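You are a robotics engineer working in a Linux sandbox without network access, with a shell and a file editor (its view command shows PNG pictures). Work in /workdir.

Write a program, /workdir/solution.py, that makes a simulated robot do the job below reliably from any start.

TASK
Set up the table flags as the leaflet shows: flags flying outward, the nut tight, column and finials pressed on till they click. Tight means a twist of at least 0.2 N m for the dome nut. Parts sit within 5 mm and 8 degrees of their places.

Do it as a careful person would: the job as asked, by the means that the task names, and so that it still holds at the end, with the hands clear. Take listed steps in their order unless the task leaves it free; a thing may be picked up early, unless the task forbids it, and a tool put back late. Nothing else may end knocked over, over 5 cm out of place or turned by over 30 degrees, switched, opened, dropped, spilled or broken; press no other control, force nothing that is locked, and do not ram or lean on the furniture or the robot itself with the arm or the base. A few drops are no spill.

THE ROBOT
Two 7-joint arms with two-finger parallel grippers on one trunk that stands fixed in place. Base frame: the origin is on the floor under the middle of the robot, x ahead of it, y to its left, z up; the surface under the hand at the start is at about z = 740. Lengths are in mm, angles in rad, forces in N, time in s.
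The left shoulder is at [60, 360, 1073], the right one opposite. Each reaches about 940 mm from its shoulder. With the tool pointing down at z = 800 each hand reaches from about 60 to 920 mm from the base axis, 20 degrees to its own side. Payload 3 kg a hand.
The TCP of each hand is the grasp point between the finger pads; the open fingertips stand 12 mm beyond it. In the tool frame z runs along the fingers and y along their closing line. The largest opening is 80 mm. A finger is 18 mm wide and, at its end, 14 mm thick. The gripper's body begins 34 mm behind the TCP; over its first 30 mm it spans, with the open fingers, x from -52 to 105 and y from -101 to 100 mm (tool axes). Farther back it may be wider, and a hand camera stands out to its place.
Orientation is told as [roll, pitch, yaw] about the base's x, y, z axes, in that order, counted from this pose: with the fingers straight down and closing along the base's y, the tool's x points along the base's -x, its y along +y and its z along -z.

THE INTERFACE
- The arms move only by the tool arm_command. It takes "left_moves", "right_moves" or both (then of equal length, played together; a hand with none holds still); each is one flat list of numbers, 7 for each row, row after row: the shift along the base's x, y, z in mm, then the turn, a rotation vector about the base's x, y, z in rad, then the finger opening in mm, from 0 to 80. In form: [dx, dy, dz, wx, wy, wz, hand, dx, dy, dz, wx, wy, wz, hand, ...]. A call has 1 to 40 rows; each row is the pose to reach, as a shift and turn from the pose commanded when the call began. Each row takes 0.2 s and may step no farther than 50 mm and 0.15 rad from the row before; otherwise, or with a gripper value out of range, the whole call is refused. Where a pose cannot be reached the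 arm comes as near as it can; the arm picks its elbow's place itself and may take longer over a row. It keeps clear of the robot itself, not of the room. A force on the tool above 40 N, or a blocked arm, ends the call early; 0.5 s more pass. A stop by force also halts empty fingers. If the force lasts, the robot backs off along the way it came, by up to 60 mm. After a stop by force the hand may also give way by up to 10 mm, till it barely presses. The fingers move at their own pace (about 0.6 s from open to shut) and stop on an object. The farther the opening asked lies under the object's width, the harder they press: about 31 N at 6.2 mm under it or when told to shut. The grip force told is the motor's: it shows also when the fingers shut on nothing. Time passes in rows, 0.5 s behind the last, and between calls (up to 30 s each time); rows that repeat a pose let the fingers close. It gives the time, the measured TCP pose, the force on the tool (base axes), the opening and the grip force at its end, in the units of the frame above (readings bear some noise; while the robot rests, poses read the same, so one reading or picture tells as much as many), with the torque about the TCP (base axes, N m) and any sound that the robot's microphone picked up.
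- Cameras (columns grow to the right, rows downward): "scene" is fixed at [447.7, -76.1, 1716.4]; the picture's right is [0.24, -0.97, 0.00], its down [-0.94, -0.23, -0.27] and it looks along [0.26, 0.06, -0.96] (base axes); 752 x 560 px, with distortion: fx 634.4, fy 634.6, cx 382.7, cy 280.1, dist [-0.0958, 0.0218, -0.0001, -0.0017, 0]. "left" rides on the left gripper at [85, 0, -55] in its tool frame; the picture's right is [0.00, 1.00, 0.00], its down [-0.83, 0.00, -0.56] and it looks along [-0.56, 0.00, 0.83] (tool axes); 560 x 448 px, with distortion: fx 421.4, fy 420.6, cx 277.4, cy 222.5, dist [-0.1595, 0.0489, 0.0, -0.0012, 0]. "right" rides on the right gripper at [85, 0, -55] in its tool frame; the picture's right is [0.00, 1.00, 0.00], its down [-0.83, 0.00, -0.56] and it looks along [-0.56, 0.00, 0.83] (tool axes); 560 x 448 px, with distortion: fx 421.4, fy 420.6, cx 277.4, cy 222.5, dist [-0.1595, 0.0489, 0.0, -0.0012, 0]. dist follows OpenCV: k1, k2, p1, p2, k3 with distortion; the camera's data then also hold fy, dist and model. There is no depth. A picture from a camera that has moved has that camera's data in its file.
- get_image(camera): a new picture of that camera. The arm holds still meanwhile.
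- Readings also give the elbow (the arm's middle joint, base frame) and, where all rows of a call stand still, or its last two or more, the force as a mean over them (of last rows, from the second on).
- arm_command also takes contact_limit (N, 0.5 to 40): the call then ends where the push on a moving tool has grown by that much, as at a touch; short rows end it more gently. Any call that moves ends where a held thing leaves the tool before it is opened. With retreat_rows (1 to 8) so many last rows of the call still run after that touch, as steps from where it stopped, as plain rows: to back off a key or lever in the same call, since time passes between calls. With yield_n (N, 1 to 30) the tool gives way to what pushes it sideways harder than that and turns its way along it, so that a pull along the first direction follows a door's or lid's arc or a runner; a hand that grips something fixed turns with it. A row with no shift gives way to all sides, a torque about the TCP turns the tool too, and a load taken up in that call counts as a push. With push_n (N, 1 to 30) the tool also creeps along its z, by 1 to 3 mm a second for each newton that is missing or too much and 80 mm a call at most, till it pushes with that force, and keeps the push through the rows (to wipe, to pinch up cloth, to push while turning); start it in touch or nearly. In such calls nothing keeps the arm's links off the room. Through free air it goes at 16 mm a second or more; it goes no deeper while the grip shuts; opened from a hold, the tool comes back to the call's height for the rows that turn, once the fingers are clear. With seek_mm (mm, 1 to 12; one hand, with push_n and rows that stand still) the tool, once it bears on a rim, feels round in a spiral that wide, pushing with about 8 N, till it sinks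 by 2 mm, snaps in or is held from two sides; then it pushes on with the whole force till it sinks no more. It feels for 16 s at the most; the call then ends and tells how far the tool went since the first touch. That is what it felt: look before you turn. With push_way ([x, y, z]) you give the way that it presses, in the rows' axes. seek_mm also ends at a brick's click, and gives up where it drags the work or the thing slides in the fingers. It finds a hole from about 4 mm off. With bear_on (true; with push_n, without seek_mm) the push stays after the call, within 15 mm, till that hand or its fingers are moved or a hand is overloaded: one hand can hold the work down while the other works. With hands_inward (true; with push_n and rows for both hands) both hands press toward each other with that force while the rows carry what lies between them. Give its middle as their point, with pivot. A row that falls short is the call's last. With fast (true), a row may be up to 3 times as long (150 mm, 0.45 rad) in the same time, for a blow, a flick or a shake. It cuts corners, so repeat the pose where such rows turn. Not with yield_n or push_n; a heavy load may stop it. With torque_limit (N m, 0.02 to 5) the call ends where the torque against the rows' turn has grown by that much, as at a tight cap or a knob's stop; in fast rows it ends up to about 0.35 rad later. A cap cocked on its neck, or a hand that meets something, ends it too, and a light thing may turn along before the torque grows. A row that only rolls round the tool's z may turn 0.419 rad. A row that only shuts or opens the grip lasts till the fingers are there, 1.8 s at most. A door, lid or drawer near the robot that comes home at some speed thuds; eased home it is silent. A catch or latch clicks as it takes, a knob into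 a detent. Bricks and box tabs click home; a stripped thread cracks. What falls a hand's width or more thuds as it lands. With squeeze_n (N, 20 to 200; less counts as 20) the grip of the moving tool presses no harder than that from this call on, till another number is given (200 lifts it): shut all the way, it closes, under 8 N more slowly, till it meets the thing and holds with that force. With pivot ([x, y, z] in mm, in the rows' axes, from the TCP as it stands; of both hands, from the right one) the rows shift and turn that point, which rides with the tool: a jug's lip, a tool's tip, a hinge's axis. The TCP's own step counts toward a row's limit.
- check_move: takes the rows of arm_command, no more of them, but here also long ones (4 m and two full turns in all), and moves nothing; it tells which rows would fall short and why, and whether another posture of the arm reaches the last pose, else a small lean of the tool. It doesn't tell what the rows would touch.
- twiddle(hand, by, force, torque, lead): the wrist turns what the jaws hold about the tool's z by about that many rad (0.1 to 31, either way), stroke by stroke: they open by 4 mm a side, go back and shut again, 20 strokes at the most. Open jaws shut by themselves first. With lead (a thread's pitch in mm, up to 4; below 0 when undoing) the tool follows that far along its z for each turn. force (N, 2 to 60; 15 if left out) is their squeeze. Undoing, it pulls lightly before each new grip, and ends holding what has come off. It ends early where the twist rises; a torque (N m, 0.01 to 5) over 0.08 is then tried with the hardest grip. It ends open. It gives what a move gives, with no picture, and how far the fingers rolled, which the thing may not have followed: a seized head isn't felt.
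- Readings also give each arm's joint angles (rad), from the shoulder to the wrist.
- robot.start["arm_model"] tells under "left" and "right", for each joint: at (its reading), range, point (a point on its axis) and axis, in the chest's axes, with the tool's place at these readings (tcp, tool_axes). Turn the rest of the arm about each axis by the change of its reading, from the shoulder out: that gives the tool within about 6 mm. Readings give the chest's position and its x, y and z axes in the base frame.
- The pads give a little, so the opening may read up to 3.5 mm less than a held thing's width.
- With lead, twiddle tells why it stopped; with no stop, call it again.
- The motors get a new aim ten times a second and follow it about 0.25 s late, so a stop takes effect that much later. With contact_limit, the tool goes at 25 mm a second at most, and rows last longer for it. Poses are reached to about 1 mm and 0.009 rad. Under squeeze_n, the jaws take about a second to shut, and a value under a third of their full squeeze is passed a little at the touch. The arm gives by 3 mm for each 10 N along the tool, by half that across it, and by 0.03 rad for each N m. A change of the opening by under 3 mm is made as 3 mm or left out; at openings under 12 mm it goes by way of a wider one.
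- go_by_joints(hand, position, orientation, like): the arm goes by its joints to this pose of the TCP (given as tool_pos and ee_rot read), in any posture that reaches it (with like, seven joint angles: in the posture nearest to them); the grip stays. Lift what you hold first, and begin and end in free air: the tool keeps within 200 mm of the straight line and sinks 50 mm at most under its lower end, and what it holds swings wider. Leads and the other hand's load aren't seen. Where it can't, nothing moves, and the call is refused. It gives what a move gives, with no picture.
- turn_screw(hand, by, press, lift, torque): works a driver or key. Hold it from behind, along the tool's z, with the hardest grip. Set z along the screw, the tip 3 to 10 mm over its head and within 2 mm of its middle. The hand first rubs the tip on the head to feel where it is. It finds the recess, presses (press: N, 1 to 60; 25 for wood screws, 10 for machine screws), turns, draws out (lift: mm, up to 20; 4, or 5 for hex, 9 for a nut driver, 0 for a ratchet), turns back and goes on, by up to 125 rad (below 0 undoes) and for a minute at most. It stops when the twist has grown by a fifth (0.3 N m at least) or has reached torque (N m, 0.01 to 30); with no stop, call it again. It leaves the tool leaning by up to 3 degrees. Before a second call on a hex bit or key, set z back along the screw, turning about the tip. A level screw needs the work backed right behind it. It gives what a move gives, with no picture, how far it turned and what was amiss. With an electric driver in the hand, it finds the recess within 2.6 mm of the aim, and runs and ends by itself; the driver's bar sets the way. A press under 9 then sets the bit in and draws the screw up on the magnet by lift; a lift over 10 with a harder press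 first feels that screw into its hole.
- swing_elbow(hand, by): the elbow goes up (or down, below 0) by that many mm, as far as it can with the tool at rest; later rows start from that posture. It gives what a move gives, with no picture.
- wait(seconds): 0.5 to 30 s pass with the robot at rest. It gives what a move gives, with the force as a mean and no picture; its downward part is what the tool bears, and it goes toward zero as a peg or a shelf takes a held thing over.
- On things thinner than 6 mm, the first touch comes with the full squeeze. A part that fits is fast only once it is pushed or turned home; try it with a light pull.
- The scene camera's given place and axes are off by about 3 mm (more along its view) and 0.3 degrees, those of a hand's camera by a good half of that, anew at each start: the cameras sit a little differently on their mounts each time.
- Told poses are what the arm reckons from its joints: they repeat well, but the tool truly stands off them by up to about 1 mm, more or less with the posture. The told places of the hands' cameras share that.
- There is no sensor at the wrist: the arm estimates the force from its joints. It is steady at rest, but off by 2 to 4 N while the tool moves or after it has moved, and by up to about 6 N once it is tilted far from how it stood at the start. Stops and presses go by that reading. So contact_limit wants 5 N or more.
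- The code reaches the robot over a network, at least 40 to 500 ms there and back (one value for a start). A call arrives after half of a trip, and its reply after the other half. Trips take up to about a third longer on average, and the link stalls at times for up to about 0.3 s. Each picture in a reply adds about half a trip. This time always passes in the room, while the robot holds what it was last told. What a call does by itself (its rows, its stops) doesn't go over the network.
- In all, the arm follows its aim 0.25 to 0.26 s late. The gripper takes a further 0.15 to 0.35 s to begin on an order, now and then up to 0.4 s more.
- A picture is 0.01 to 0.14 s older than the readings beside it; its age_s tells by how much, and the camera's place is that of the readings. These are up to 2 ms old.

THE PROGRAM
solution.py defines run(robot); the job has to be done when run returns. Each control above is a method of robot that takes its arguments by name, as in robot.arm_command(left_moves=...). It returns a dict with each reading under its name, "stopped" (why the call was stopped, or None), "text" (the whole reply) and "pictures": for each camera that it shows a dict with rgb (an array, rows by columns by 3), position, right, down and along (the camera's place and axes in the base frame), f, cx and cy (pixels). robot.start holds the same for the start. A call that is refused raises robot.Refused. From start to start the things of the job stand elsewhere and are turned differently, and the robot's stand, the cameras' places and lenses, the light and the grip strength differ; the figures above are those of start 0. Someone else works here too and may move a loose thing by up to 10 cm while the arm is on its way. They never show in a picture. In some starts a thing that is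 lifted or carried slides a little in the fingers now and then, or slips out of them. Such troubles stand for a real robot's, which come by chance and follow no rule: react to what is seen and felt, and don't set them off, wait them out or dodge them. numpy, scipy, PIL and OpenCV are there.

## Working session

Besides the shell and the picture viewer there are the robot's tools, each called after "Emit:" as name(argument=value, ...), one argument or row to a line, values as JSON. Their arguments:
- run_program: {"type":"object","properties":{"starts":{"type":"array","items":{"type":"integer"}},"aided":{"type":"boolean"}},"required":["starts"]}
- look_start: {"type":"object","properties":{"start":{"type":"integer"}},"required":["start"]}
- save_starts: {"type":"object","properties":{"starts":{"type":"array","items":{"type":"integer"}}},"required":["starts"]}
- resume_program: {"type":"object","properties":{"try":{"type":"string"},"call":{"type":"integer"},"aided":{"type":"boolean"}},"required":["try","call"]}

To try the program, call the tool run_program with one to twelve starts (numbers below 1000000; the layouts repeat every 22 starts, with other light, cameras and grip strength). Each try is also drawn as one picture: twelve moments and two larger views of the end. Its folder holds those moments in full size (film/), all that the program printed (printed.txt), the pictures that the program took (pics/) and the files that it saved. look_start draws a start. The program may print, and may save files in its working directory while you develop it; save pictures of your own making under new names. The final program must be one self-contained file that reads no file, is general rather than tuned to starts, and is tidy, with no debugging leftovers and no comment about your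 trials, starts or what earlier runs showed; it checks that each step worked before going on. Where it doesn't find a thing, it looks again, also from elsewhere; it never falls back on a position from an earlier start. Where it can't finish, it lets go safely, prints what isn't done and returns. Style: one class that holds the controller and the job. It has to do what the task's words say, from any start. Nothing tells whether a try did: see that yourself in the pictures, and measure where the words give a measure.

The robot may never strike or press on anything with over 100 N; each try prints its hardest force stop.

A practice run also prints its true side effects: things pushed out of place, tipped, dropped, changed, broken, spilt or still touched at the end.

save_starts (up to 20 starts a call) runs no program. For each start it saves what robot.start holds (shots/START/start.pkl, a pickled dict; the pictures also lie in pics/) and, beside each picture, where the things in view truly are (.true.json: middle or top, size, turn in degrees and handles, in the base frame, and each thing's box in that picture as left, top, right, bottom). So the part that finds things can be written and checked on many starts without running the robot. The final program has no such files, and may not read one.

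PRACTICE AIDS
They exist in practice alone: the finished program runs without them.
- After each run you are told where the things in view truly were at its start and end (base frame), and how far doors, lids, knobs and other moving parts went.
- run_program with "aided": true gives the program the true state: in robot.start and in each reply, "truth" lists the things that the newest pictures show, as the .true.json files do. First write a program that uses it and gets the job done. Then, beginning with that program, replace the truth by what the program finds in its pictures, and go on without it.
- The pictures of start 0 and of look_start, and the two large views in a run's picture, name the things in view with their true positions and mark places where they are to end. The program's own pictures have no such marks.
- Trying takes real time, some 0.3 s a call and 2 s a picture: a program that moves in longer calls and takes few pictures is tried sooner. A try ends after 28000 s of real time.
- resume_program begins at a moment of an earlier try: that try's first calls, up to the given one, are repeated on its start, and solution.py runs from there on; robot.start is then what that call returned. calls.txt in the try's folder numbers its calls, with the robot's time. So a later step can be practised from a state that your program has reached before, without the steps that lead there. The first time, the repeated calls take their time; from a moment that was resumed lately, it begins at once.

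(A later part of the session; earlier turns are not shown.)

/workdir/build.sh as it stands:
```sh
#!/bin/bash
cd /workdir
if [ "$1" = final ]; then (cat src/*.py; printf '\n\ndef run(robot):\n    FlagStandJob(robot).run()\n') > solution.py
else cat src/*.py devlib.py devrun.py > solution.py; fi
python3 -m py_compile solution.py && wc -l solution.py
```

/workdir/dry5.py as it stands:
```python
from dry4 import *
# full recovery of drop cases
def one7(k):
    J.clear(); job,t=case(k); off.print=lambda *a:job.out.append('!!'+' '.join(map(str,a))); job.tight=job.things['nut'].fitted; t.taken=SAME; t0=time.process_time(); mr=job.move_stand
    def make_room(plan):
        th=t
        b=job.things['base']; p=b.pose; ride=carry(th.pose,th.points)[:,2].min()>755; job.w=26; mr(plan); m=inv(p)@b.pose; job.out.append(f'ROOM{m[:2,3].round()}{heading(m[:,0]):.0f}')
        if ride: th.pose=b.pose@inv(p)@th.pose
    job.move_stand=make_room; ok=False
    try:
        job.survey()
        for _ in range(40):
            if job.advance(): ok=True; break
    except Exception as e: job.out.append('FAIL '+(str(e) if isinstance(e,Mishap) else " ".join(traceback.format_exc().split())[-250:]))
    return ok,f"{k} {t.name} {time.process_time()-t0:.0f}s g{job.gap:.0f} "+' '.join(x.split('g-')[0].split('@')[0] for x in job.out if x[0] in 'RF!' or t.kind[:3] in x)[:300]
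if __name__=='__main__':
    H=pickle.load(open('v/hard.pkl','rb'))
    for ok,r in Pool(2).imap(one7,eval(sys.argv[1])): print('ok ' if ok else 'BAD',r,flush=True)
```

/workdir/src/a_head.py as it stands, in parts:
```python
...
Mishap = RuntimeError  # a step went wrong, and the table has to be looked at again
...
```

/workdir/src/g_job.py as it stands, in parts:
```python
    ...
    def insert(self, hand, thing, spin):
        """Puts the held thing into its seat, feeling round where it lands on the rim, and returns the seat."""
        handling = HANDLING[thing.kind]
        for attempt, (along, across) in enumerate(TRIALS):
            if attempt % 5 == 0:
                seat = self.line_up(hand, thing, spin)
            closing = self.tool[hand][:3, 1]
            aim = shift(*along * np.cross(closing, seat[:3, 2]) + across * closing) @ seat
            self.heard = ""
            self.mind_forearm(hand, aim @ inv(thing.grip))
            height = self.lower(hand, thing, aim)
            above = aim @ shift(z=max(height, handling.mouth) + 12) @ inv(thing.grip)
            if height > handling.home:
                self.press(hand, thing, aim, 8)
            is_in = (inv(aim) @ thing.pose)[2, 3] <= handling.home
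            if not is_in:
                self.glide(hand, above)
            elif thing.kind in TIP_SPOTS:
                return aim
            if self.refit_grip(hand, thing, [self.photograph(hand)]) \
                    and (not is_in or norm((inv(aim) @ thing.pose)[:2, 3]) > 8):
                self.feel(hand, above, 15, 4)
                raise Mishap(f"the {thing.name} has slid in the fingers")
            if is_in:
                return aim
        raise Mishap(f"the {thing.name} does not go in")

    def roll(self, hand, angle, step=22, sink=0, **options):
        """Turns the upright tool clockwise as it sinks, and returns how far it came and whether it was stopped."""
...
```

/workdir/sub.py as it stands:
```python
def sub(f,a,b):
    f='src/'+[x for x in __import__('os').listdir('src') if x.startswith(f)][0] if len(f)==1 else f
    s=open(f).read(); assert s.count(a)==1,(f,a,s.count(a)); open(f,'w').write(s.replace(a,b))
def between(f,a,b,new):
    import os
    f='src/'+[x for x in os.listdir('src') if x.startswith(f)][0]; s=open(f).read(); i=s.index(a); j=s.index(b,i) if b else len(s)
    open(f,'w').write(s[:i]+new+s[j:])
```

```bash
cd /workdir && cat src/a_head.py; sed -n 283,412p src/g_job.py
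```

```text
"""Sets up the table flag stand as its leaflet shows.

Lengths are in mm, angles in degrees unless a name says otherwise, and poses are 4x4 matrices
in the robot's base frame. Things are found by fitting their shapes to the edges in pictures.
"""
from collections import Counter
from contextlib import contextmanager
from functools import partial
from itertools import product
from types import SimpleNamespace as Record

import cv2
import numpy as np
from numpy.linalg import inv, norm
from scipy.spatial import KDTree
from scipy.spatial.distance import cdist
from scipy.spatial.transform import Rotation

TABLE = 740.0
HANDS = ("left", "right")
SIDE = {"left": 1, "right": -1}
OTHER = {"left": "right", "right": "left"}
UP = np.array([0.0, 0.0, 1.0])
SAME = np.eye(4)


def shift(x=0.0, y=0.0, z=0.0):
    pose = np.eye(4)
    pose[:3, 3] = x, y, z
    return pose


def turn(x=0.0, y=0.0, z=0.0):
    """The turn by a rotation vector."""
    return motion([0, 0, 0, x, y, z])


def motion(six):
    """Poses from rows of a shift and a rotation vector."""
    six = np.asarray(six, float)
    pose = np.tile(SAME, six.shape[:-1] + (1, 1))
    pose[..., :3, :3] = Rotation.from_rotvec(six[..., 3:], degrees=True).as_matrix()
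    pose[..., :3, 3] = six[..., :3]
    return pose


def rotation_vector(pose):
    return Rotation.from_matrix(pose[..., :3, :3]).as_rotvec(degrees=True)


def carry(pose, points):
    """The points as moved by a pose, or by each of a stack of poses."""
    if pose.ndim == 3:
        return points @ pose[:, :3, :3].transpose(0, 2, 1) + pose[:, None, :3, 3]
    return np.asarray(points, float) @ pose[:3, :3].T + pose[:3, 3]


def altered(record, **changes):
    return Record(**{**vars(record), **changes})


def first(items):
    return items[0]


def best_of(found):
    """The best of some scores and poses."""
    return max(found, key=first, default=(0, None))


def heading(vector):
    return np.degrees(np.arctan2(vector[1], vector[0]))


def wrap(angle):
    return (angle + 180) % 360 - 180


def unit(vectors):
    return vectors / np.maximum(norm(vectors, axis=-1, keepdims=True), 1e-9)


def spread(points, count):
    """So many of the points, far apart."""
    chosen, gaps = [], norm(points - points.mean(0), axis=1)
    for _ in range(int(count)):
        chosen.append(points[gaps.argmax()])
        gaps = np.minimum(gaps, norm(points - chosen[-1], axis=1))
    return np.array(chosen)


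def grid(**spans):
    """All small motions with the named coordinates within (reach, step)."""
    axes = []
    for name in ("x", "y", "z", "rx", "ry", "rz"):
        reach, step = spans.get(name, (0, 1))
        axes.append(np.arange(-round(reach / step), round(reach / step) + 1) * float(step))
    return np.stack(np.meshgrid(*axes, indexing="ij"), -1).reshape(-1, 6)


# The hand: the tool pointing down, the camera's mount, and the straight edges of an open pad.
DOWN = turn(y=180)
MOUNT = shift(85, 0, -55) @ turn(y=-34.216) @ turn(z=90)
PAD_EDGES = np.array([[[9, 42, 9.39], [9, 48, 9.55]], [[9, 49.28, 8.5], [9, 49.36, -4]],
                      [[7, 48.34, -5.5], [-7, 48.33, -5.5]], [[-9, 47.5, -5.32], [-9, 42, -5.16]]])

# Boxes round the left hand (the right one is its mirror image) and balls round its wrist, in the tool's frame.
HAND_BOXES = np.array([[[-22, -104, -60], [22, 104, -34]], [[-32, -104, -100], [32, 104, -60]],
                       [[-52, -16, -66], [-20, 16, -34]], [[66, -18, -88], [112, 18, -40]],
                       [[20, -18, -100], [90, 18, -60]], [[-35, 0, -150], [35, 92, -100]],
                       [[-20, -85, -126], [20, 0, -100]]], float)
WRIST_BALLS = np.array([[0, 0, z] for z in (-120, -150, -180, -210, -250)], float)
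SHOULDER = {h: np.array([60.0, 360 * SIDE[h], 1073]) for h in HANDS}
UPPER_ARM, FOREARM, FOREARM_CRANK, WRIST_BACK, WRIST_ASIDE = 326.6, 392.8, 12.1, 207, 88
PARK = {h: shift(380, 360 * SIDE[h], 1090) @ DOWN for h in HANDS}
UNWIND = {h: shift(232) @ PARK[h] for h in HANDS}  # where the upper arm stands upright
UNWOUND = np.array([0, 0, 0, 2.02, 0, 1.12, 0])  # the joint angles there, in rad
SURVEY = ((510, 300, 10, 0), (510, 70, 10, 0), (790, 70, -27, 180), (790, 270, -27, 180))  # x, y, lean, yaw

# Pictures: the mix of channels in which edges are sought, the slope of a faint edge, how a loose thing may move, and
# the score from which the shiny parts count as seen.
TONES = np.array([[0.33, 0.34, 0.33], [0.9, 0, -0.9], [0.5, -1, 0.5]], np.float32).T
FAINT = 0.3
ON_TABLE = (20, 20, 0.001, 0.001, 0.001, 20)
LEAST_SCORE = {"column": 0.13, "nut": 0.13, "pole": 0.2}

# The kit: where parts sit on the base, whose front is its -y side, and on the holders.
STEPS = ("column", "yoke", "nut", "left pole", "right pole", "left flag", "right flag", "left finial", "right finial",
         "sign")
BASE_SEATS = {"column": shift(0, 12, 18), "yoke": shift(0, 12, 63), "nut": shift(0, 12, 75), "sign": shift(0, -34, 18)}
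POLE_SEAT = shift(44.8, 0, 5.6) @ turn(y=12)  # on the yoke
COLLAR_TOP, POLE_SHOULDER = 100.0, 178.0
HOLDER_SOCKET = {h: shift(45 * SIDE[h], 48, 12) for h in HANDS}
HOLDER_PIN = {h: shift(50 * SIDE[h], -5, 12) @ turn(z=90 + 90 * SIDE[h]) for h in HANDS}
HOLDER_SLOT = shift(0, -52, 12)
CLICKING = ("column", "finial")
PERIOD = {"column": 90, "yoke": 180, "sign": 180, "nut": 1, "finial": 1, "pole": 1}  # turns that leave a shape as it is

# How each kind of part is held and put in: where it is gripped, the opening on the way to it, how far above its seat
# it can first touch, and under which height it has gone in.
HANDLING = {"base": Record(spot=(0, 12, 26), opening=26),
            "column": Record(spot=(0, 0, 31.5), opening=36, mouth=14, home=7),
            "yoke": Record(spot=(0, 0, 8), opening=36, mouth=21, home=4),
            "nut": Record(spot=(0, 0, 8), opening=41, mouth=9, home=7.5),
            "pole": Record(spot=(0, 0, 160), opening=22, mouth=34, home=15),
            "flag": Record(spot=(0, 0, 60), opening=28, mouth=90, home=15),
            "finial": Record(spot=(0, 0, 9.5), opening=29, mouth=12, home=6),
            "sign": Record(spot=(0, 0, 35.5), opening=22, mouth=11, home=6)}
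OTHER_SPOTS = {"yoke": [(1, shift(-16)), (1, shift(8))], "finial": [(4, shift(z=4.5))], "sign": [(8, shift(-31))]}
TIP_SPOTS = {"column": [(shift(z=40), [0]), (shift(z=55), [0]), (shift(z=64.5), range(0, 90, 15))],
             "nut": [(shift(z=13), [0])],
             "yoke": [(POLE_SEAT @ shift(z=27), range(0, 360, 20))], "finial": [(shift(z=19), [0])]}
PLAY = {"yoke": Record(angle=1.7, spot=(50, 0, 35), opening=36, shut=15),
        "flag": Record(angle=4, spot=(42, 0, 75), opening=76, shut=4)}  # how a part is turned back into line
TRIALS = ((0, 0), (1.3, 0), (-1.3, 0), (0, 1.3), (0, -1.3), (0, 0), (2.7, 0), (-2.7, 0), (4.4, 0), (-4.4, 0),
          (1.5, 1.5), (-1.5, -1.5), (6.3, 0), (-6.3, 0))  # along and across the pads

# Fallen parts: the turns about x and z in which they come to rest, the flat one first; the turn end for end after which
# they look much the same; where they are gripped from the side, how far the fingertips reach past that spot, and the
# shifts and skews of the spot that do for moving them about.
RESTS = {"column": [(90, 0), (0, 0)], "yoke": [(93, 0), (45, 0), (0, 0)], "nut": [(90, 0), (126, 0), (180, 0), (0, 0)],
         "finial": [(91, 0), (0, 0)], "pole": [(roll, 0) for roll in (92, 88, 99, 81, 108, 72)],
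         "flag": [*product((90, -90), (-2, -20, 20)), *product((0, 30, -30, 55, -55), [0])],
         "sign": [(roll, 0) for roll in (90, 108, 72, 45, 0)]}
LEANS = [(roll, 0) for roll in (22, 45, 67, 108, 153, 180)]
END_FOR_END = {kind: shift(z=2 * waist) @ turn(x=180) for kind, waist in
               {"column": 22.3, "yoke": 6, "nut": 5.9, "pole": 94, "flag": 37.5, "finial": 14.5, "sign": 18}.items()}
ACROSS, FACES = turn(y=-90), [turn(z=180) @ turn(x=a) for a in (90, -90)]
SKEWS = (-45, -25, 25, 45)
LYING = {"column": Record(spots=[shift(z=9) @ ACROSS], reach=7, shifts=(-12, 15, 38), skews=(*SKEWS, 90)),
         "yoke": Record(spots=[POLE_SEAT @ shift(z=18) @ turn(z=a) @ ACROSS for a in (90, -90)], reach=6.5, shifts=[16],
                        skews=[90]),
         "nut": Record(spots=[shift(z=-4) @ ACROSS], reach=8, shifts=(10, 20), skews=(-25, 25, 90)),
         "pole": Record(spots=[shift(z=94) @ ACROSS], reach=5.3, shifts=(-75, -50, -25, 25, 50, 75), skews=SKEWS),
         "flag": Record(spots=[shift(70, 0, 37.5) @ face for face in FACES], reach=3, shifts=(-25, 35, 70), skews=()),
         "finial": Record(spots=[shift(z=-4) @ ACROSS], reach=5.5, shifts=(12, 24), skews=(*SKEWS, 90)),
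         "sign": Record(spots=[turn(z=a) @ shift(36, 0, 18) @ face for a in (0, 180) for face in FACES], reach=2.7,
                        shifts=(36, 72), skews=SKEWS)}
THREAD = 2190  # the nut's turn from the top of its thread down
TWIST, LEAST_TWIST = 0.3, 0.25  # the N m that it is tightened with, the latter where the fingers slide round it
STAND_HANDLE, NUT_OPENING = shift(0, 12, 88.5), 33.5  # where the whole stand is gripped, and what just clears the nut
BRUSH = -3  # the least gap to plan with, as the arm is a little slimmer than its boxes and balls
LOW, HIGH = TABLE + 64, 1300  # the tool stays under these heights, with the base and otherwise

Mishap = RuntimeError  # a step went wrong, and the table has to be looked at again


class FlagStandJob:
    """The controller of the two arms and the job that they do."""

    def __init__(self, robot):
        self.robot = robot
        self.setbacks = Mishap, ValueError, robot.Refused
        self.opening = {h: 80.0 for h in HANDS}  # as asked for
        self.gripped = {h: 80.0 for h in HANDS}  # as the fingers came to rest
        self.offset = {h: np.zeros(3) for h in HANDS}  # from told tool places to those of the cameras
        self.mount = {h: MOUNT for h in HANDS}
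        self.held = {h: None for h in HANDS}
        self.tool, self.table_colour = {}, {}
        self.things = self.make_things()
        self.corner = None  # of the table, at the front right
        self.site = None  # where the base is to stand
        self.giver = None  # the hand that holds a part out to the other, with the points that it takes up
        self.balked = []  # poses of the tool in which a grip has failed
        self.turned, self.tight = 0, False  # the nut
        self.sweeps = 0
        self.reading, self.heard, self.idle = None, "", 0.0
        self.note(robot.start)
    def base_way(self, site, but=()):
        """A plan to carry the base low over the table to a site and the room it sweeps, or None."""
        base = self.things["base"]
        with self.imagining():
            for thing in but:
                thing.pose = None
            plans = [self.plan(base, [site], [hand], grasps=[grasp]) for hand in HANDS for grasp in self.grasps(base)]
            for plan in sorted(filter(None, plans), key=lambda plan: plan.cost)[:4]:
                start, goal = (shift(z=self.lift_out(base)) @ pose @ plan.grasp for pose in (base.pose, site))
                load = base.boxes, inv(plan.grasp)
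                path = self.route(plan.hand, start, goal, 10, self.obstacles([base]), load, LOW)
                if path:
                    ways = [self.way(plan.hand, a, b)[0] for a, b in zip([start] + path, path)]
                    plan.swept = np.concatenate([carry(at(share) @ inv(plan.grasp), base.points[::3])
                                                 for at in ways for share in np.linspace(0, 1, 12)])
                    return plan
        return None

    def place_base(self):
        """Takes the base one stage nearer to its site, or a small part out of its way."""
        base, small = self.things["base"], self.small_parts()
        turned = turn(z=heading(base.pose[:, 0]))
        stops = [shift(x, self.site[1, 3], TABLE) @ turned for x in (710, 670, 630) if x < base.pose[0, 3] - 20]
        for stop in [self.site, *stops]:
            plan = self.base_way(stop)
            if plan:
                self.pick(base, plan)
                self.put_down(plan.hand, base, stop, LOW)
                return
            plan = self.base_way(stop, small)
            if plan:
                nearest = min(small, key=lambda t: cdist(carry(t.pose, t.points[::9])[:, :2], plan.swept[:, :2]).min())
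                self.set_aside(nearest, [plan.swept, carry(self.site, base.points)])
                return
        raise Mishap("the base cannot be moved")

    def plan_room(self, thing, bound):
        """A plan to carry the stand to where a part can be fetched at a cost under the bound, or None."""
        base = self.things["base"]
        if not self.things["column"].fitted or base.moves > 4:
            return None
        stand = self.riders(base)
        if carry(thing.pose, thing.points)[:, 2].min() > TABLE + 15:
            stand.append(thing)
        others, own = self.obstacles(stand), np.concatenate([carry(t.pose, t.points) for t in stand])
        handle = base.pose @ STAND_HANDLE
        own = own[own[:, 2] > handle[2, 3] + 7]

        def room(move):
            return min(self.least_gap(t.boxes, move @ t.pose, others) for t in stand)

        def effort(hand, tool, moves):
            efforts = []
            for move, height in product(moves, range(0, 240, 40)):
                raised = move @ shift(z=height) @ tool
                gap = self.clearance(hand, raised, NUT_OPENING, np.r_[others, carry(move, own)])
                efforts.append(self.strain(hand, raised) + np.interp(gap, (1, 10), (20, 0), left=np.inf))
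            return max(efforts)

        grips = [(hand, handle @ turn(z=yaw) @ DOWN) for hand, yaw in product(HANDS, range(0, 360, 5))]
        grips = [grip for grip in grips if effort(*grip, [SAME]) < np.inf]
        best, least = Record(cost=np.inf), min(room(SAME) - 1, 5)
        for six in sorted(grid(x=(120, 30), y=(90, 30), rz=(60, 15)), key=norm)[1:]:
            cost, moves = norm(six) / 8, handle @ motion(np.linspace(six, 0, 10)) @ inv(handle)
            if cost > best.cost - 20 or not grips:
                break
            if self.inland(carry(moves[0] @ base.pose, base.points)).min() < 0 or any(room(m) < least for m in moves):
                continue
            with self.imagining():
                for part in stand:
                    part.pose = moves[0] @ part.pose
                fetching = self.fetching_cost(thing)
                cost += fetching if fetching < bound else np.inf
                if cost < best.cost:
                    carrying, hand, tool = min([(effort(*grip, moves[::3]), *grip) for grip in grips], key=first)
                    cost += carrying + min(self.rehearse(base.pose), 80) / 2
                if cost < best.cost:
                    best = Record(cost=cost, hand=hand, grasp=inv(base.pose) @ moves[0] @ tool, target=base.pose)
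        return best if best.cost < np.inf else None

    def move_stand(self, plan):
        """Carries the stand by the top of its column, as planned."""
        base, hand, clear = self.things["base"], plan.hand, shift(z=210)
        base.moves += 1
        self.travel(hand, clear @ base.pose @ plan.grasp, opening=NUT_OPENING)
        self.align_arm(hand)
        try:
            for height in (110, 30, 0):
                if not self.refresh(base, [self.photograph(hand)]) \
                        or self.feel(hand, shift(z=height) @ base.pose @ plan.grasp, 7, 4):
                    raise Mishap("the hand does not get down to the column")
            self.set_fingers(hand, 0)
            self.held[hand], base.grip = base, inv(self.tool[hand]) @ base.pose
            for pose in (base.pose, plan.target):
                if self.feel(hand, shift(z=self.lift_out(base)) @ pose @ inv(base.grip), 20, 3):
                    break
            self.feel(hand, shift(z=-17) @ self.tool[hand], 12, 1.5)
            self.ease_off(hand, UP, 0)
        finally:
            self.let_go(hand, NUT_OPENING, clear @ self.tool[hand])
        self.survey()

    def fetching_cost(self, thing):
        """How hard it is to get hold of a part where it is now."""
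        best, points = np.inf, self.obstacles([thing])
        sources = [thing.pose @ spin for spin in self.spins(thing)]
        for (cost, grasp), hand in product(self.rough_grasps(thing), HANDS):
            best = cost + self.easiest(hand, thing, sources, grasp, points, self.lift_out(thing), best - cost)[0]
        return best

    def fetching_costs_later(self, thing):
        """How hard that will be before each of the steps to come, up to the part's own."""
        costs = []
        for steps in range(sum(t.fitted for t in self.known()), STEPS.index(thing.name) + 1):
            with self.imagining(steps):
                costs.append(self.fetching_cost(thing))
        return costs

    def awkward_part(self):
        """A small part that would be hard to get at in its turn and is best fetched now, or None."""
        for thing in sorted(self.small_parts(), key=lambda t: STEPS.index(t.name)):
            with self.imagining(STEPS.index(thing.name)):
                plan = self.plan_fitting(thing)
            if plan and (plan.cost < 14 or thing.taken is not None):
                continue
            if self.fetching_cost(thing) < min(self.fetching_costs_later(thing)) + 2 and self.plan_aside(thing):
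                return thing
        return None

    # ------------------------------------------------------------------ fitting parts
```

```bash
cd /workdir && python3 - <<'E'
from sub import *
sub('g', """            is_in = (inv(aim) @ thing.pose)[2, 3] <= handling.home
""", """                height = (inv(aim) @ thing.pose)[2, 3]
            is_in = height <= handling.home
""")
sub('g', """            if is_in:
                return aim
        raise Mishap(f"the {thing.name} does not go in")""", """            if is_in:
                return aim
            if height > handling.mouth + 6:
                break
        raise Mishap(f"the {thing.name} does not go in")""")
E
./build.sh; awk 'length>120' src/*.py; cat src/e_move.py; export OMP_NUM_THREADS=1 OPENBLAS_NUM_THREADS=1 MALLOC_TRIM_THRESHOLD_=1000000000 MALLOC_MMAP_THRESHOLD_=1000000000; (timeout 500 python3 dry.py "[0,3]" | tail -8) & (timeout 500 python3 dry5.py "H[:4]" | tail -12); wait
```

```text
2174 solution.py

    # ------------------------------------------------------------------- moving

    def set_tool(self, hand, tool):
        self.tool[hand] = tool
        if self.held[hand]:
            self.move_to(self.held[hand], tool @ self.held[hand].grip)

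    def note(self, reply):
        """Takes in the readings of a reply."""
        self.reading = reply
        self.heard += "".join(line for line in reply["text"].splitlines() if line.startswith("heard"))
        for hand in HANDS:
            tool = shift(*reply[hand + "_tool_pos"] + self.offset[hand])
            tool[:3, :3] = Rotation.from_euler("xyz", reply[hand + "_ee_rot"]).as_matrix()
            self.set_tool(hand, tool @ DOWN)

    def send(self, hand, poses, **options):
        """Moves the tool through the poses, a row each, and tells whether something stopped it."""
        start = self.tool[hand]
        rows = [[*(pose - start)[:3, 3], *np.radians(rotation_vector(pose @ inv(start))), self.opening[hand]]
                for pose in poses]
        self.note(self.robot.arm_command(**{hand + "_moves": np.ravel(rows).tolist()}, **options))
        if self.held[hand]:
            self.check_hold(hand, self.held[hand])
        return bool(self.reading["stopped"])

    def check_hold(self, hand, thing):
        """Makes sure that the held thing has neither left the fingers nor slid through them to its thin end."""
        width = self.reading[hand + "_width"]
        if width < 2.5 or "left the tool" in str(self.reading["stopped"]):
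            raise self.lose(thing, "slipped out of the fingers")
        if width < 0.7 * self.gripped[hand] and thing.kind != "base":
            slid = np.clip(6 - carry(thing.grip, thing.points)[:, 2].min(), 0, 35)
            thing.grip = thing.taken = shift(z=slid) @ thing.grip
            self.gripped[hand], thing.tries = width, max(thing.tries, 2)
            self.feel(hand, self.tool[hand] @ shift(z=-slid), 15, 4)
            raise Mishap(f"the {thing.name} hangs by its end")

    def glide(self, hand, goal, pace=1.0):
        """Moves straight to a pose, easing in and out."""
        at, length, angle = self.way(hand, self.tool[hand], goal)
        rows = max(length / 28, angle / 4.8, np.sqrt(length) / 2) / pace
        legs = int(rows // 38) + 1
        eased = 0.5 - 0.5 * np.cos(np.linspace(0, np.pi, int(rows / legs) + 3)[1:])
        for leg in range(legs):
            drift = self.tool[hand] @ inv(at(leg / legs))
            if self.send(hand, [drift @ at((leg + share) / legs) for share in eased]):
                raise Mishap(f"the {hand} arm was stopped on its way")
        if norm((self.tool[hand] - goal)[:3, 3]) > 12:
            raise Mishap(f"the {hand} arm fell short")

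    def feel(self, hand, goal, limit=7, step=2.0):
        """Moves slowly to a pose nearby, and tells whether it touched something on the way."""
        at, length, angle = self.way(hand, self.tool[hand], goal)
        rows = int(min(max(length / step, angle / 3), 39)) + 1
        return self.send(hand, [at((i + 1) / rows) for i in range(rows)], contact_limit=limit)

    def set_fingers(self, hand, opening):
        if opening != self.opening[hand]:
            self.opening[hand] = opening
            self.send(hand, [self.tool[hand]] * 2)
            self.gripped[hand] = self.reading[hand + "_width"]

    def travel(self, hand, goal, ceiling=HIGH, opening=None):
        """Takes the hand to a pose round all known things, after parking the other hand."""
        other = OTHER[hand]
        if goal is not PARK[hand] and not self.giver and norm((self.tool[other] - PARK[other])[:3, 3]) > 20:
            self.park(other)
        thing = self.held[hand]
        if opening is not None:
            self.set_fingers(hand, opening)
        route = partial(self.route, hand, self.tool[hand], goal, self.reading[hand + "_width"], self.obstacles([thing]),
                        thing and (thing.boxes, thing.grip), ceiling)
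        path = (thing and route(inside=60)) or route()
        if path is None:
            raise Mishap(f"the {hand} arm has no free way")
        for pose in path:
            while (share := self.mind_forearm(hand, pose)) < 1:
                self.glide(hand, self.way(hand, self.tool[hand], pose)[0](share), 0.7)
            self.glide(hand, pose, 0.7 if thing else 1)

    def park(self, hand):
        """Takes a hand out of the way, and its arm back to its first posture."""
        self.travel(hand, PARK[hand])
        if self.joints(hand)[1] > 0:
            self.glide(hand, UNWIND[hand])
            self.take_posture(hand, UNWOUND)
            self.glide(hand, PARK[hand])
        self.align_arm(hand)

    def joints(self, hand):
        return np.array(self.reading[hand + "_joint angles"])

    def take_posture(self, hand, joints):
        self.note(self.robot.go_by_joints(hand=hand, position=self.reading[hand + "_tool_pos"],
                                          orientation=self.reading[hand + "_ee_rot"], like=joints.tolist()))

    def align_arm(self, hand):
        """Swings the elbow, with the tool at rest, into the posture that the plans go by."""
        for _ in range(15):
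            miss = np.radians(self.posture(hand, self.tool[hand]).roll) - self.joints(hand)[6]
            if abs(miss) < 0.015:
                return
            swing = np.linalg.svd(self.linkage(hand, self.joints(hand))[1])[2][6]
            self.take_posture(hand, self.joints(hand) + swing * np.clip(miss / swing[6], -0.3, 0.3))

    def mind_forearm(self, hand, goal):
        """Aligns the arm if the way to a pose calls for that, and returns which share of the way is clear then."""
        if self.clear_share(hand, goal) > 1:
            return 1
        self.align_arm(hand)
        return self.clear_share(hand, goal)

    def withdraw(self, hand):
        """Takes a hand that points sideways back to its parking place."""
        self.glide(hand, self.tool[hand] @ shift(z=-60), 0.6)
        self.glide(hand, shift(*PARK[hand][:3, 3] - self.tool[hand][:3, 3]) @ self.tool[hand] @ shift(z=110))
        self.glide(hand, PARK[hand])
        self.park(hand)

    def push(self, hand, axis):
        """With what force the tool presses against the axis."""
        return np.dot(self.reading[hand + "_force"], axis)
0 14s gap7 in24 al15/1.8  bas:R2/0>710,-73,-90 sig:L18/10 OK
3 18s gap24 in60 al19/1.1  yok:L18/27>615,-30 bas:L7/10>730,104,-105 yok:L15/0 OK
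ok  11 left flag 35s g5 ROOM[ 36. -88.]30 lfla:L19/90>648,235 lfla:L2/90 lfla:R12/0g8.1 rfla:R17/20
ok  15 left finial 39s g7 ROOM[ 0. 30.]-0 lfin:L14/90>630,91 lfin:L10/80 lfin:R13/5g4.0 lfin:L7/0 rfin:R4/0
ok  34 left finial 33s g16 ROOM[27.  0.]-15 lfin:L9/80>630,44 lfin:R4/90 lfin:L21/0g2.0 rfin:R4/0
ok  51 left flag 21s g5 ROOM[120.  30.]0 lfla:L34/90>620,278 lfla:L2/90 lfla:R18/0g8.1 rfla:R7/0
```

```bash
cd /workdir && cat xdrop.py; ./build.sh && (echo "SEED=11; COUNT=2; KINDS=['nut','column']"; cat xdrop.py) >> solution.py; python3 -c "import ast;ast.parse(open('solution.py').read())"; ls runs | tail -5
```

```text
# experiment: let go of chosen parts on the way
_send = Dev.send
def dropping(self, hand, poses, **o):
    t = self.held[hand]
    if not hasattr(self, 'drops'):
        self.rng = np.random.default_rng(int(self.robot.start['left_tool_pos'][0] * 10) + SEED); k = self.rng.permutation(KINDS)[:COUNT]
        self.drops = {(self.rng.choice(HANDS) + ' ' + n if n in ('pole', 'flag', 'finial') else n): self.rng.uniform(0, 1) ** 2 * 250 + 25 for n in k}; self.gone = Counter(); log('DROPS', self.drops)
    if t and t.name in self.drops and not o and len(poses) > 2:
        last = self.tool[hand]
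        for i, p in enumerate(poses):
            self.gone[t.name] += norm((p - last)[:3, 3]); last = p
            if self.gone[t.name] > self.drops[t.name]:
                del self.drops[t.name]; _send(self, hand, poses[:i + 1]); log('DROP', t.name, carry(t.pose, t.middle))
                self.robot.arm_command(**{hand + '_moves': [0] * 6 + [min(80, self.reading[hand + '_width'] + 20)]})
                return _send(self, hand, [self.tool[hand]] * 3)
    return _send(self, hand, poses, **o)
Dev.send = dropping
2174 solution.py
044_start117
044_start120
044_start124
044_start126
044_start210
```

Emit:
run_program(
  starts=[113,210,111,115,118,122,125,127],
  aided=true,
)

```text
start 113: the program ran to its end; ended at 1231 s after 560 calls; force stops 0; side effects: none; picture: runs/045_start113/film.png
truly, at the start (base frame, mm): flag stand base middle [818.0, 111.0, 756.0], turned -21.0 degrees; two socket yoke middle [913.0, 304.0, 760.0], turned -103.0 degrees; flag pole middle [822.0, 359.0, 847.0], turned -58.0 degrees; blue flag middle [748.0, 373.0, 789.0], turned 123.0 degrees; flag pole middle [782.0, -36.0, 847.0], turned -81.0 degrees; red flag middle [736.0, -92.0, 789.0], turned -81.0 degrees; welcome sign middle [711.0, 344.0, 770.0], turned -57.0 degrees; square column middle [621.0, 205.0, 773.0], turned -58.0 degrees; dome nut middle [610.0, 88.0, 750.0], turned 108.0 degrees; spear finial middle [675.0, 188.0, 755.0], turned -56.0 degrees; spear finial middle [614.0, 160.0, 755.0], turned -168.0 degrees; flag holder middle [740.0, -86.0, 763.0], turned -81.0 degrees; flag holder middle [755.0, 372.0, 763.0], turned -57.0 degrees
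truly, at the end (base frame, mm): flag stand base middle [730.0, 100.0, 756.0], turned -107.0 degrees; two socket yoke middle [742.0, 97.0, 824.0], turned -107.0 degrees; flag pole middle [761.0, 160.0, 902.0], turned -43.0 degrees; blue flag middle [780.0, 220.0, 930.0], turned 73.0 degrees; flag pole middle [722.0, 35.0, 902.0], turned -107.0 degrees; red flag middle [704.0, -25.0, 930.0], turned -107.0 degrees; welcome sign middle [697.0, 111.0, 776.0], turned -107.0 degrees; square column middle [742.0, 97.0, 791.0], turned -17.0 degrees; dome nut middle [742.0, 97.0, 825.0], turned -28.0 degrees; spear finial middle [768.0, 181.0, 998.0], turned -108.0 degrees; spear finial middle [716.0, 14.0, 998.0], turned -124.0 degrees
the column hangs by its end
the yoke slipped out of the fingers
the nut slipped out of the fingers
the left pole slipped out of the fingers
The table flags are set up.

start 210: the program ran to its end; ended at 2148 s after 751 calls; force stops 0; side effects: none; picture: runs/045_start210/film.png
truly, at the start (base frame, mm): flag stand base middle [767.0, -35.0, 756.0], turned 30.0 degrees; two socket yoke middle [592.0, -105.0, 760.0], turned 160.0 degrees; flag pole middle [802.0, 128.0, 847.0], turned -99.0 degrees; blue flag middle [757.0, 189.0, 789.0], turned 81.0 degrees; flag pole middle [802.0, -226.0, 847.0], turned -73.0 degrees; red flag middle [764.0, -288.0, 789.0], turned -73.0 degrees; welcome sign middle [710.0, 192.0, 770.0], turned -99.0 degrees; square column middle [615.0, 111.0, 773.0], turned -152.0 degrees; dome nut middle [833.0, -155.0, 750.0], turned 101.0 degrees; spear finial middle [643.0, 15.0, 755.0], turned 178.0 degrees; spear finial middle [655.0, -186.0, 755.0], turned 15.0 degrees; flag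 holder middle [761.0, 183.0, 763.0], turned -99.0 degrees; grooved post middle [775.0, 481.0, 834.0], turned -90.0 degrees; flag holder middle [767.0, -282.0, 763.0], turned -73.0 degrees; leaflet middle [1023.0, 49.0, 873.0], turned -80.0 degrees; peg holder middle [775.0, 515.0, 760.0], turned -90.0 degrees
truly, at the end (base frame, mm): flag stand base middle [712.0, -89.0, 756.0], turned -75.0 degrees; two socket yoke middle [724.0, -86.0, 824.0], turned -75.0 degrees; flag pole middle [802.0, 128.0, 847.0], turned -99.0 degrees; blue flag middle [757.0, 189.0, 789.0], turned 81.0 degrees; flag pole middle [803.0, -226.0, 847.0], turned -74.0 degrees; red flag middle [764.0, -286.0, 789.0], turned -74.0 degrees; welcome sign middle [710.0, 192.0, 770.0], turned -99.0 degrees; square column middle [723.0, -86.0, 791.0], turned -165.0 degrees; dome nut middle [591.0, -208.0, 753.0], turned 14.0 degrees; spear finial middle [586.0, 194.0, 755.0], turned -171.0 degrees; spear finial middle [655.0, -186.0, 755.0], turned 15.0 degrees
the nut slipped out of the fingers
the nut is not where it was
the base slipped out of the fingers
the column slipped out of the fingers
the nut has slid in the fingers
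the nut is not where it was
the nut slipped out of the fingers
the nut is not where it was
the nut slipped out of the fingers
the nut is not where it was
the nut has slid in the fingers
the nut is not where it was
Not done: the nut is not fitted, the left pole is not fitted, the right pole is not fitted, the left flag is not fitted, the right flag is not fitted, the left finial is not fitted, the right finial is not fitted, the sign is not fitted, the nut is not tight

start 111: the program ran to its end; ended at 1195 s after 518 calls; force stops 0; side effects: none; picture: runs/045_start111/film.png
truly, at the start (base frame, mm): flag stand base middle [746.0, -20.0, 756.0], turned 102.0 degrees; two socket yoke middle [580.0, -274.0, 760.0], turned 100.0 degrees; flag pole middle [720.0, 171.0, 847.0], turned -105.0 degrees; blue flag middle [680.0, 235.0, 789.0], turned 75.0 degrees; flag pole middle [794.0, -219.0, 847.0], turned -96.0 degrees; red flag middle [735.0, -260.0, 789.0], turned -96.0 degrees; welcome sign middle [633.0, 242.0, 770.0], turned -105.0 degrees; square column middle [545.0, 179.0, 773.0], turned -52.0 degrees; dome nut middle [616.0, 77.0, 750.0], turned -18.0 degrees; spear finial middle [560.0, 49.0, 755.0], turned -106.0 degrees; spear finial middle [569.0, -16.0, 755.0], turned -89.0 degrees; flag holder middle [741.0, -256.0, 763.0], turned -96.0 degrees; flag holder middle [684.0, 229.0, 763.0], turned -105.0 degrees; thumb nut middle [655.0, 530.0, 748.0], turned -180.0 degrees; leaflet middle [1009.0, -44.0, 873.0], turned -84.0 degrees
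truly, at the end (base frame, mm): flag stand base middle [712.0, -36.0, 756.0], turned -92.0 degrees; two socket yoke middle [724.0, -37.0, 824.0], turned -92.0 degrees; flag pole middle [726.0, 29.0, 902.0], turned -121.0 degrees; blue flag middle [729.0, 91.0, 930.0], turned 87.0 degrees; flag pole middle [722.0, -102.0, 902.0], turned -91.0 degrees; red flag middle [721.0, -165.0, 930.0], turned -90.0 degrees; welcome sign middle [678.0, -34.0, 776.0], turned -92.0 degrees; square column middle [724.0, -36.0, 791.0], turned -92.0 degrees; dome nut middle [724.0, -36.0, 825.0], turned 32.0 degrees; spear finial middle [727.0, 51.0, 998.0], turned -133.0 degrees; spear finial middle [721.0, -124.0, 998.0], turned -40.0 degrees
the column slipped out of the fingers
the nut slipped out of the fingers
The table flags are set up.

start 115: the program ran to its end; ended at 1448 s after 571 calls; force stops 0; side effects: none; picture: runs/045_start115/film.png
truly, at the start (base frame, mm): flag stand base middle [776.0, -31.0, 756.0], turned -180.0 degrees; two socket yoke middle [590.0, 121.0, 760.0], turned 112.0 degrees; flag pole middle [798.0, 145.0, 847.0], turned -87.0 degrees; blue flag middle [741.0, 194.0, 789.0], turned 93.0 degrees; flag pole middle [797.0, -208.0, 847.0], turned -77.0 degrees; red flag middle [755.0, -267.0, 789.0], turned -77.0 degrees; welcome sign middle [694.0, 187.0, 770.0], turned -87.0 degrees; square column middle [893.0, 91.0, 773.0], turned 139.0 degrees; dome nut middle [603.0, -136.0, 750.0], turned 81.0 degrees; spear finial middle [899.0, 149.0, 755.0], turned 69.0 degrees; spear finial middle [541.0, -108.0, 755.0], turned 7.0 degrees; flag holder middle [746.0, 190.0, 763.0], turned -87.0 degrees; flag holder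 middle [759.0, -261.0, 763.0], turned -77.0 degrees; grooved post middle [775.0, 481.0, 834.0], turned -90.0 degrees
truly, at the end (base frame, mm): flag stand base middle [691.0, -56.0, 756.0], turned -76.0 degrees; two socket yoke middle [703.0, -53.0, 824.0], turned 104.0 degrees; flag pole middle [687.0, 11.0, 902.0], turned -77.0 degrees; blue flag middle [672.0, 72.0, 930.0], turned 104.0 degrees; flag pole middle [718.0, -116.0, 902.0], turned -76.0 degrees; red flag middle [733.0, -177.0, 930.0], turned -76.0 degrees; welcome sign middle [658.0, -64.0, 776.0], turned -76.0 degrees; square column middle [702.0, -53.0, 791.0], turned -76.0 degrees; dome nut middle [702.0, -53.0, 825.0], turned -129.0 degrees; spear finial middle [682.0, 32.0, 998.0], turned 108.0 degrees; spear finial middle [724.0, -138.0, 998.0], turned 67.0 degrees
the column slipped out of the fingers
the nut slipped out of the fingers
The table flags are set up.

start 118: the program ran to its end; ended at 1749 s after 691 calls; force stops 0; side effects: none; picture: runs/045_start118/film.png
truly, at the start (base frame, mm): flag stand base middle [739.0, -9.0, 756.0], turned 163.0 degrees; two socket yoke middle [599.0, 182.0, 760.0], turned -13.0 degrees; flag pole middle [801.0, 168.0, 847.0], turned -102.0 degrees; blue flag middle [758.0, 230.0, 789.0], turned 78.0 degrees; flag pole middle [706.0, -183.0, 847.0], turned -52.0 degrees; red flag middle [692.0, -254.0, 789.0], turned -52.0 degrees; welcome sign middle [711.0, 235.0, 770.0], turned -102.0 degrees; square column middle [826.0, 105.0, 773.0], turned 125.0 degrees; dome nut middle [540.0, 7.0, 750.0], turned 148.0 degrees; spear finial middle [570.0, 121.0, 755.0], turned 75.0 degrees; spear finial middle [644.0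, -118.0, 755.0], turned 49.0 degrees; flag holder middle [693.0, -247.0, 763.0], turned -52.0 degrees; flag holder middle [762.0, 224.0, 763.0], turned -102.0 degrees; thumb nut middle [655.0, 530.0, 748.0], turned 180.0 degrees; grooved post middle [775.0, 531.0, 834.0], turned -90.0 degrees
truly, at the end (base frame, mm): flag stand base middle [694.0, -10.0, 756.0], turned -110.0 degrees; two socket yoke middle [705.0, -14.0, 824.0], turned 69.0 degrees; flag pole middle [728.0, 47.0, 902.0], turned -94.0 degrees; blue flag middle [750.0, 105.0, 930.0], turned 70.0 degrees; flag pole middle [682.0, -76.0, 902.0], turned -36.0 degrees; red flag middle [661.0, -135.0, 930.0], turned -110.0 degrees; welcome sign middle [662.0, 2.0, 776.0], turned -110.0 degrees; square column middle [705.0, -14.0, 791.0], turned 70.0 degrees; dome nut middle [705.0, -14.0, 825.0], turned -169.0 degrees; spear finial middle [736.0, 67.0, 998.0], turned 24.0 degrees; spear finial middle [675.0, -96.0, 998.0], turned 154.0 degrees
the column slipped out of the fingers
the base slipped out of the fingers
the base slipped out of the fingers
the yoke slipped out of the fingers
the nut is not where it was
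the nut slipped out of the fingers
The table flags are set up.

start 122: the program ran to its end; ended at 1191 s after 524 calls; force stops 0; side effects: none; picture: runs/045_start122/film.png
truly, at the start (base frame, mm): flag stand base middle [767.0, -35.0, 756.0], turned 30.0 degrees; two socket yoke middle [592.0, -105.0, 760.0], turned 160.0 degrees; flag pole middle [802.0, 128.0, 847.0], turned -99.0 degrees; blue flag middle [757.0, 189.0, 789.0], turned 81.0 degrees; flag pole middle [802.0, -226.0, 847.0], turned -73.0 degrees; red flag middle [764.0, -288.0, 789.0], turned -73.0 degrees; welcome sign middle [710.0, 192.0, 770.0], turned -99.0 degrees; square column middle [615.0, 111.0, 773.0], turned -152.0 degrees; dome nut middle [833.0, -155.0, 750.0], turned 101.0 degrees; spear finial middle [643.0, 15.0, 755.0], turned 178.0 degrees; spear finial middle [655.0, -186.0, 755.0], turned 15.0 degrees; flag holder middle [761.0, 183.0, 763.0], turned -99.0 degrees; flag holder middle [767.0, -282.0, 763.0], turned -73.0 degrees; grooved post middle [775.0, 481.0, 834.0], turned -90.0 degrees; thumb nut middle [655.0, 480.0, 748.0], turned 180.0 degrees; grooved post middle [775.0, 546.0, 834.0], turned -90.0 degrees
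truly, at the end (base frame, mm): flag stand base middle [711.0, -92.0, 756.0], turned -76.0 degrees; two socket yoke middle [723.0, -89.0, 824.0], turned -76.0 degrees; flag pole middle [707.0, -25.0, 902.0], turned -76.0 degrees; blue flag middle [692.0, 36.0, 930.0], turned 104.0 degrees; flag pole middle [739.0, -152.0, 902.0], turned -76.0 degrees; red flag middle [753.0, -213.0, 930.0], turned -77.0 degrees; welcome sign middle [679.0, -99.0, 776.0], turned -76.0 degrees; square column middle [723.0, -89.0, 791.0], turned -166.0 degrees; dome nut middle [723.0, -89.0, 825.0], turned -23.0 degrees; spear finial middle [702.0, -4.0, 998.0], turned 154.0 degrees; spear finial middle [744.0, -174.0, 998.0], turned 77.0 degrees
the nut slipped out of the fingers
the column slipped out of the fingers
The table flags are set up.

start 125: the program ran to its end; ended at 1455 s after 549 calls; force stops 0; side effects: none; picture: runs/045_start125/film.png
truly, at the start (base frame, mm): flag stand base middle [741.0, -51.0, 756.0], turned -97.0 degrees; two socket yoke middle [555.0, 163.0, 760.0], turned 85.0 degrees; flag pole middle [765.0, 164.0, 847.0], turned -62.0 degrees; blue flag middle [693.0, 185.0, 789.0], turned 118.0 degrees; flag pole middle [691.0, -240.0, 847.0], turned -81.0 degrees; red flag middle [644.0, -295.0, 789.0], turned -81.0 degrees; welcome sign middle [654.0, 159.0, 770.0], turned -62.0 degrees; square column middle [800.0, -180.0, 773.0], turned -16.0 degrees; dome nut middle [598.0, -176.0, 750.0], turned -85.0 degrees; spear finial middle [568.0, -108.0, 755.0], turned 67.0 degrees; spear finial middle [591.0, -28.0, 755.0], turned 4.0 degrees; flag holder middle [700.0, 183.0, 763.0], turned -62.0 degrees; flag holder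 middle [649.0, -289.0, 763.0], turned -81.0 degrees; grooved post middle [775.0, 481.0, 834.0], turned -90.0 degrees; grooved post middle [775.0, 546.0, 834.0], turned -90.0 degrees; peg holder middle [775.0, 515.0, 760.0], turned -90.0 degrees
truly, at the end (base frame, mm): flag stand base middle [690.0, -92.0, 756.0], turned -92.0 degrees; two socket yoke middle [702.0, -92.0, 824.0], turned 88.0 degrees; flag pole middle [705.0, -27.0, 902.0], turned -77.0 degrees; blue flag middle [707.0, 36.0, 930.0], turned 88.0 degrees; flag pole middle [699.0, -158.0, 902.0], turned -77.0 degrees; red flag middle [698.0, -220.0, 930.0], turned -91.0 degrees; welcome sign middle [656.0, -91.0, 776.0], turned -92.0 degrees; square column middle [702.0, -92.0, 791.0], turned -92.0 degrees; dome nut middle [702.0, -92.0, 825.0], turned 24.0 degrees; spear finial middle [698.0, -179.0, 998.0], turned 121.0 degrees; spear finial middle [706.0, -5.0, 998.0], turned -19.0 degrees; flag holder middle [648.0, -289.0, 763.0], turned -81.0 degrees
the column slipped out of the fingers
no hand can move the column
the nut slipped out of the fingers
The table flags are set up.

start 127: the program ran to its end; ended at 1186 s after 507 calls; force stops 0; side effects: none; picture: runs/045_start127/film.png
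truly, at the start (base frame, mm): flag stand base middle [735.0, -72.0, 756.0], turned 166.0 degrees; two socket yoke middle [550.0, 94.0, 760.0], turned -65.0 degrees; flag pole middle [814.0, 134.0, 847.0], turned -75.0 degrees; blue flag middle [748.0, 169.0, 789.0], turned 105.0 degrees; flag pole middle [837.0, -276.0, 847.0], turned -108.0 degrees; red flag middle [770.0, -304.0, 789.0], turned -108.0 degrees; welcome sign middle [704.0, 152.0, 770.0], turned -75.0 degrees; square column middle [762.0, 46.0, 773.0], turned -151.0 degrees; dome nut middle [555.0, -272.0, 750.0], turned -9.0 degrees; spear finial middle [841.0, 32.0, 755.0], turned 28.0 degrees; spear finial middle [578.0, -178.0, 755.0], turned 46.0 degrees; flag holder middle [776.0, -301.0, 763.0], turned -108.0 degrees; flag holder middle [754.0, 166.0, 763.0], turned -75.0 degrees
truly, at the end (base frame, mm): flag stand base middle [691.0, -66.0, 756.0], turned -105.0 degrees; two socket yoke middle [703.0, -69.0, 824.0], turned -105.0 degrees; flag pole middle [720.0, -6.0, 902.0], turned -60.0 degrees; blue flag middle [738.0, 54.0, 930.0], turned 74.0 degrees; flag pole middle [686.0, -132.0, 902.0], turned -121.0 degrees; red flag middle [670.0, -193.0, 930.0], turned -105.0 degrees; welcome sign middle [658.0, -57.0, 776.0], turned -105.0 degrees; square column middle [703.0, -69.0, 791.0], turned 75.0 degrees; dome nut middle [703.0, -69.0, 825.0], turned 22.0 degrees; spear finial middle [726.0, 15.0, 998.0], turned 173.0 degrees; spear finial middle [680.0, -153.0, 998.0], turned 92.0 degrees
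the column slipped out of the fingers
the nut slipped out of the fingers
The table flags are set up.
```

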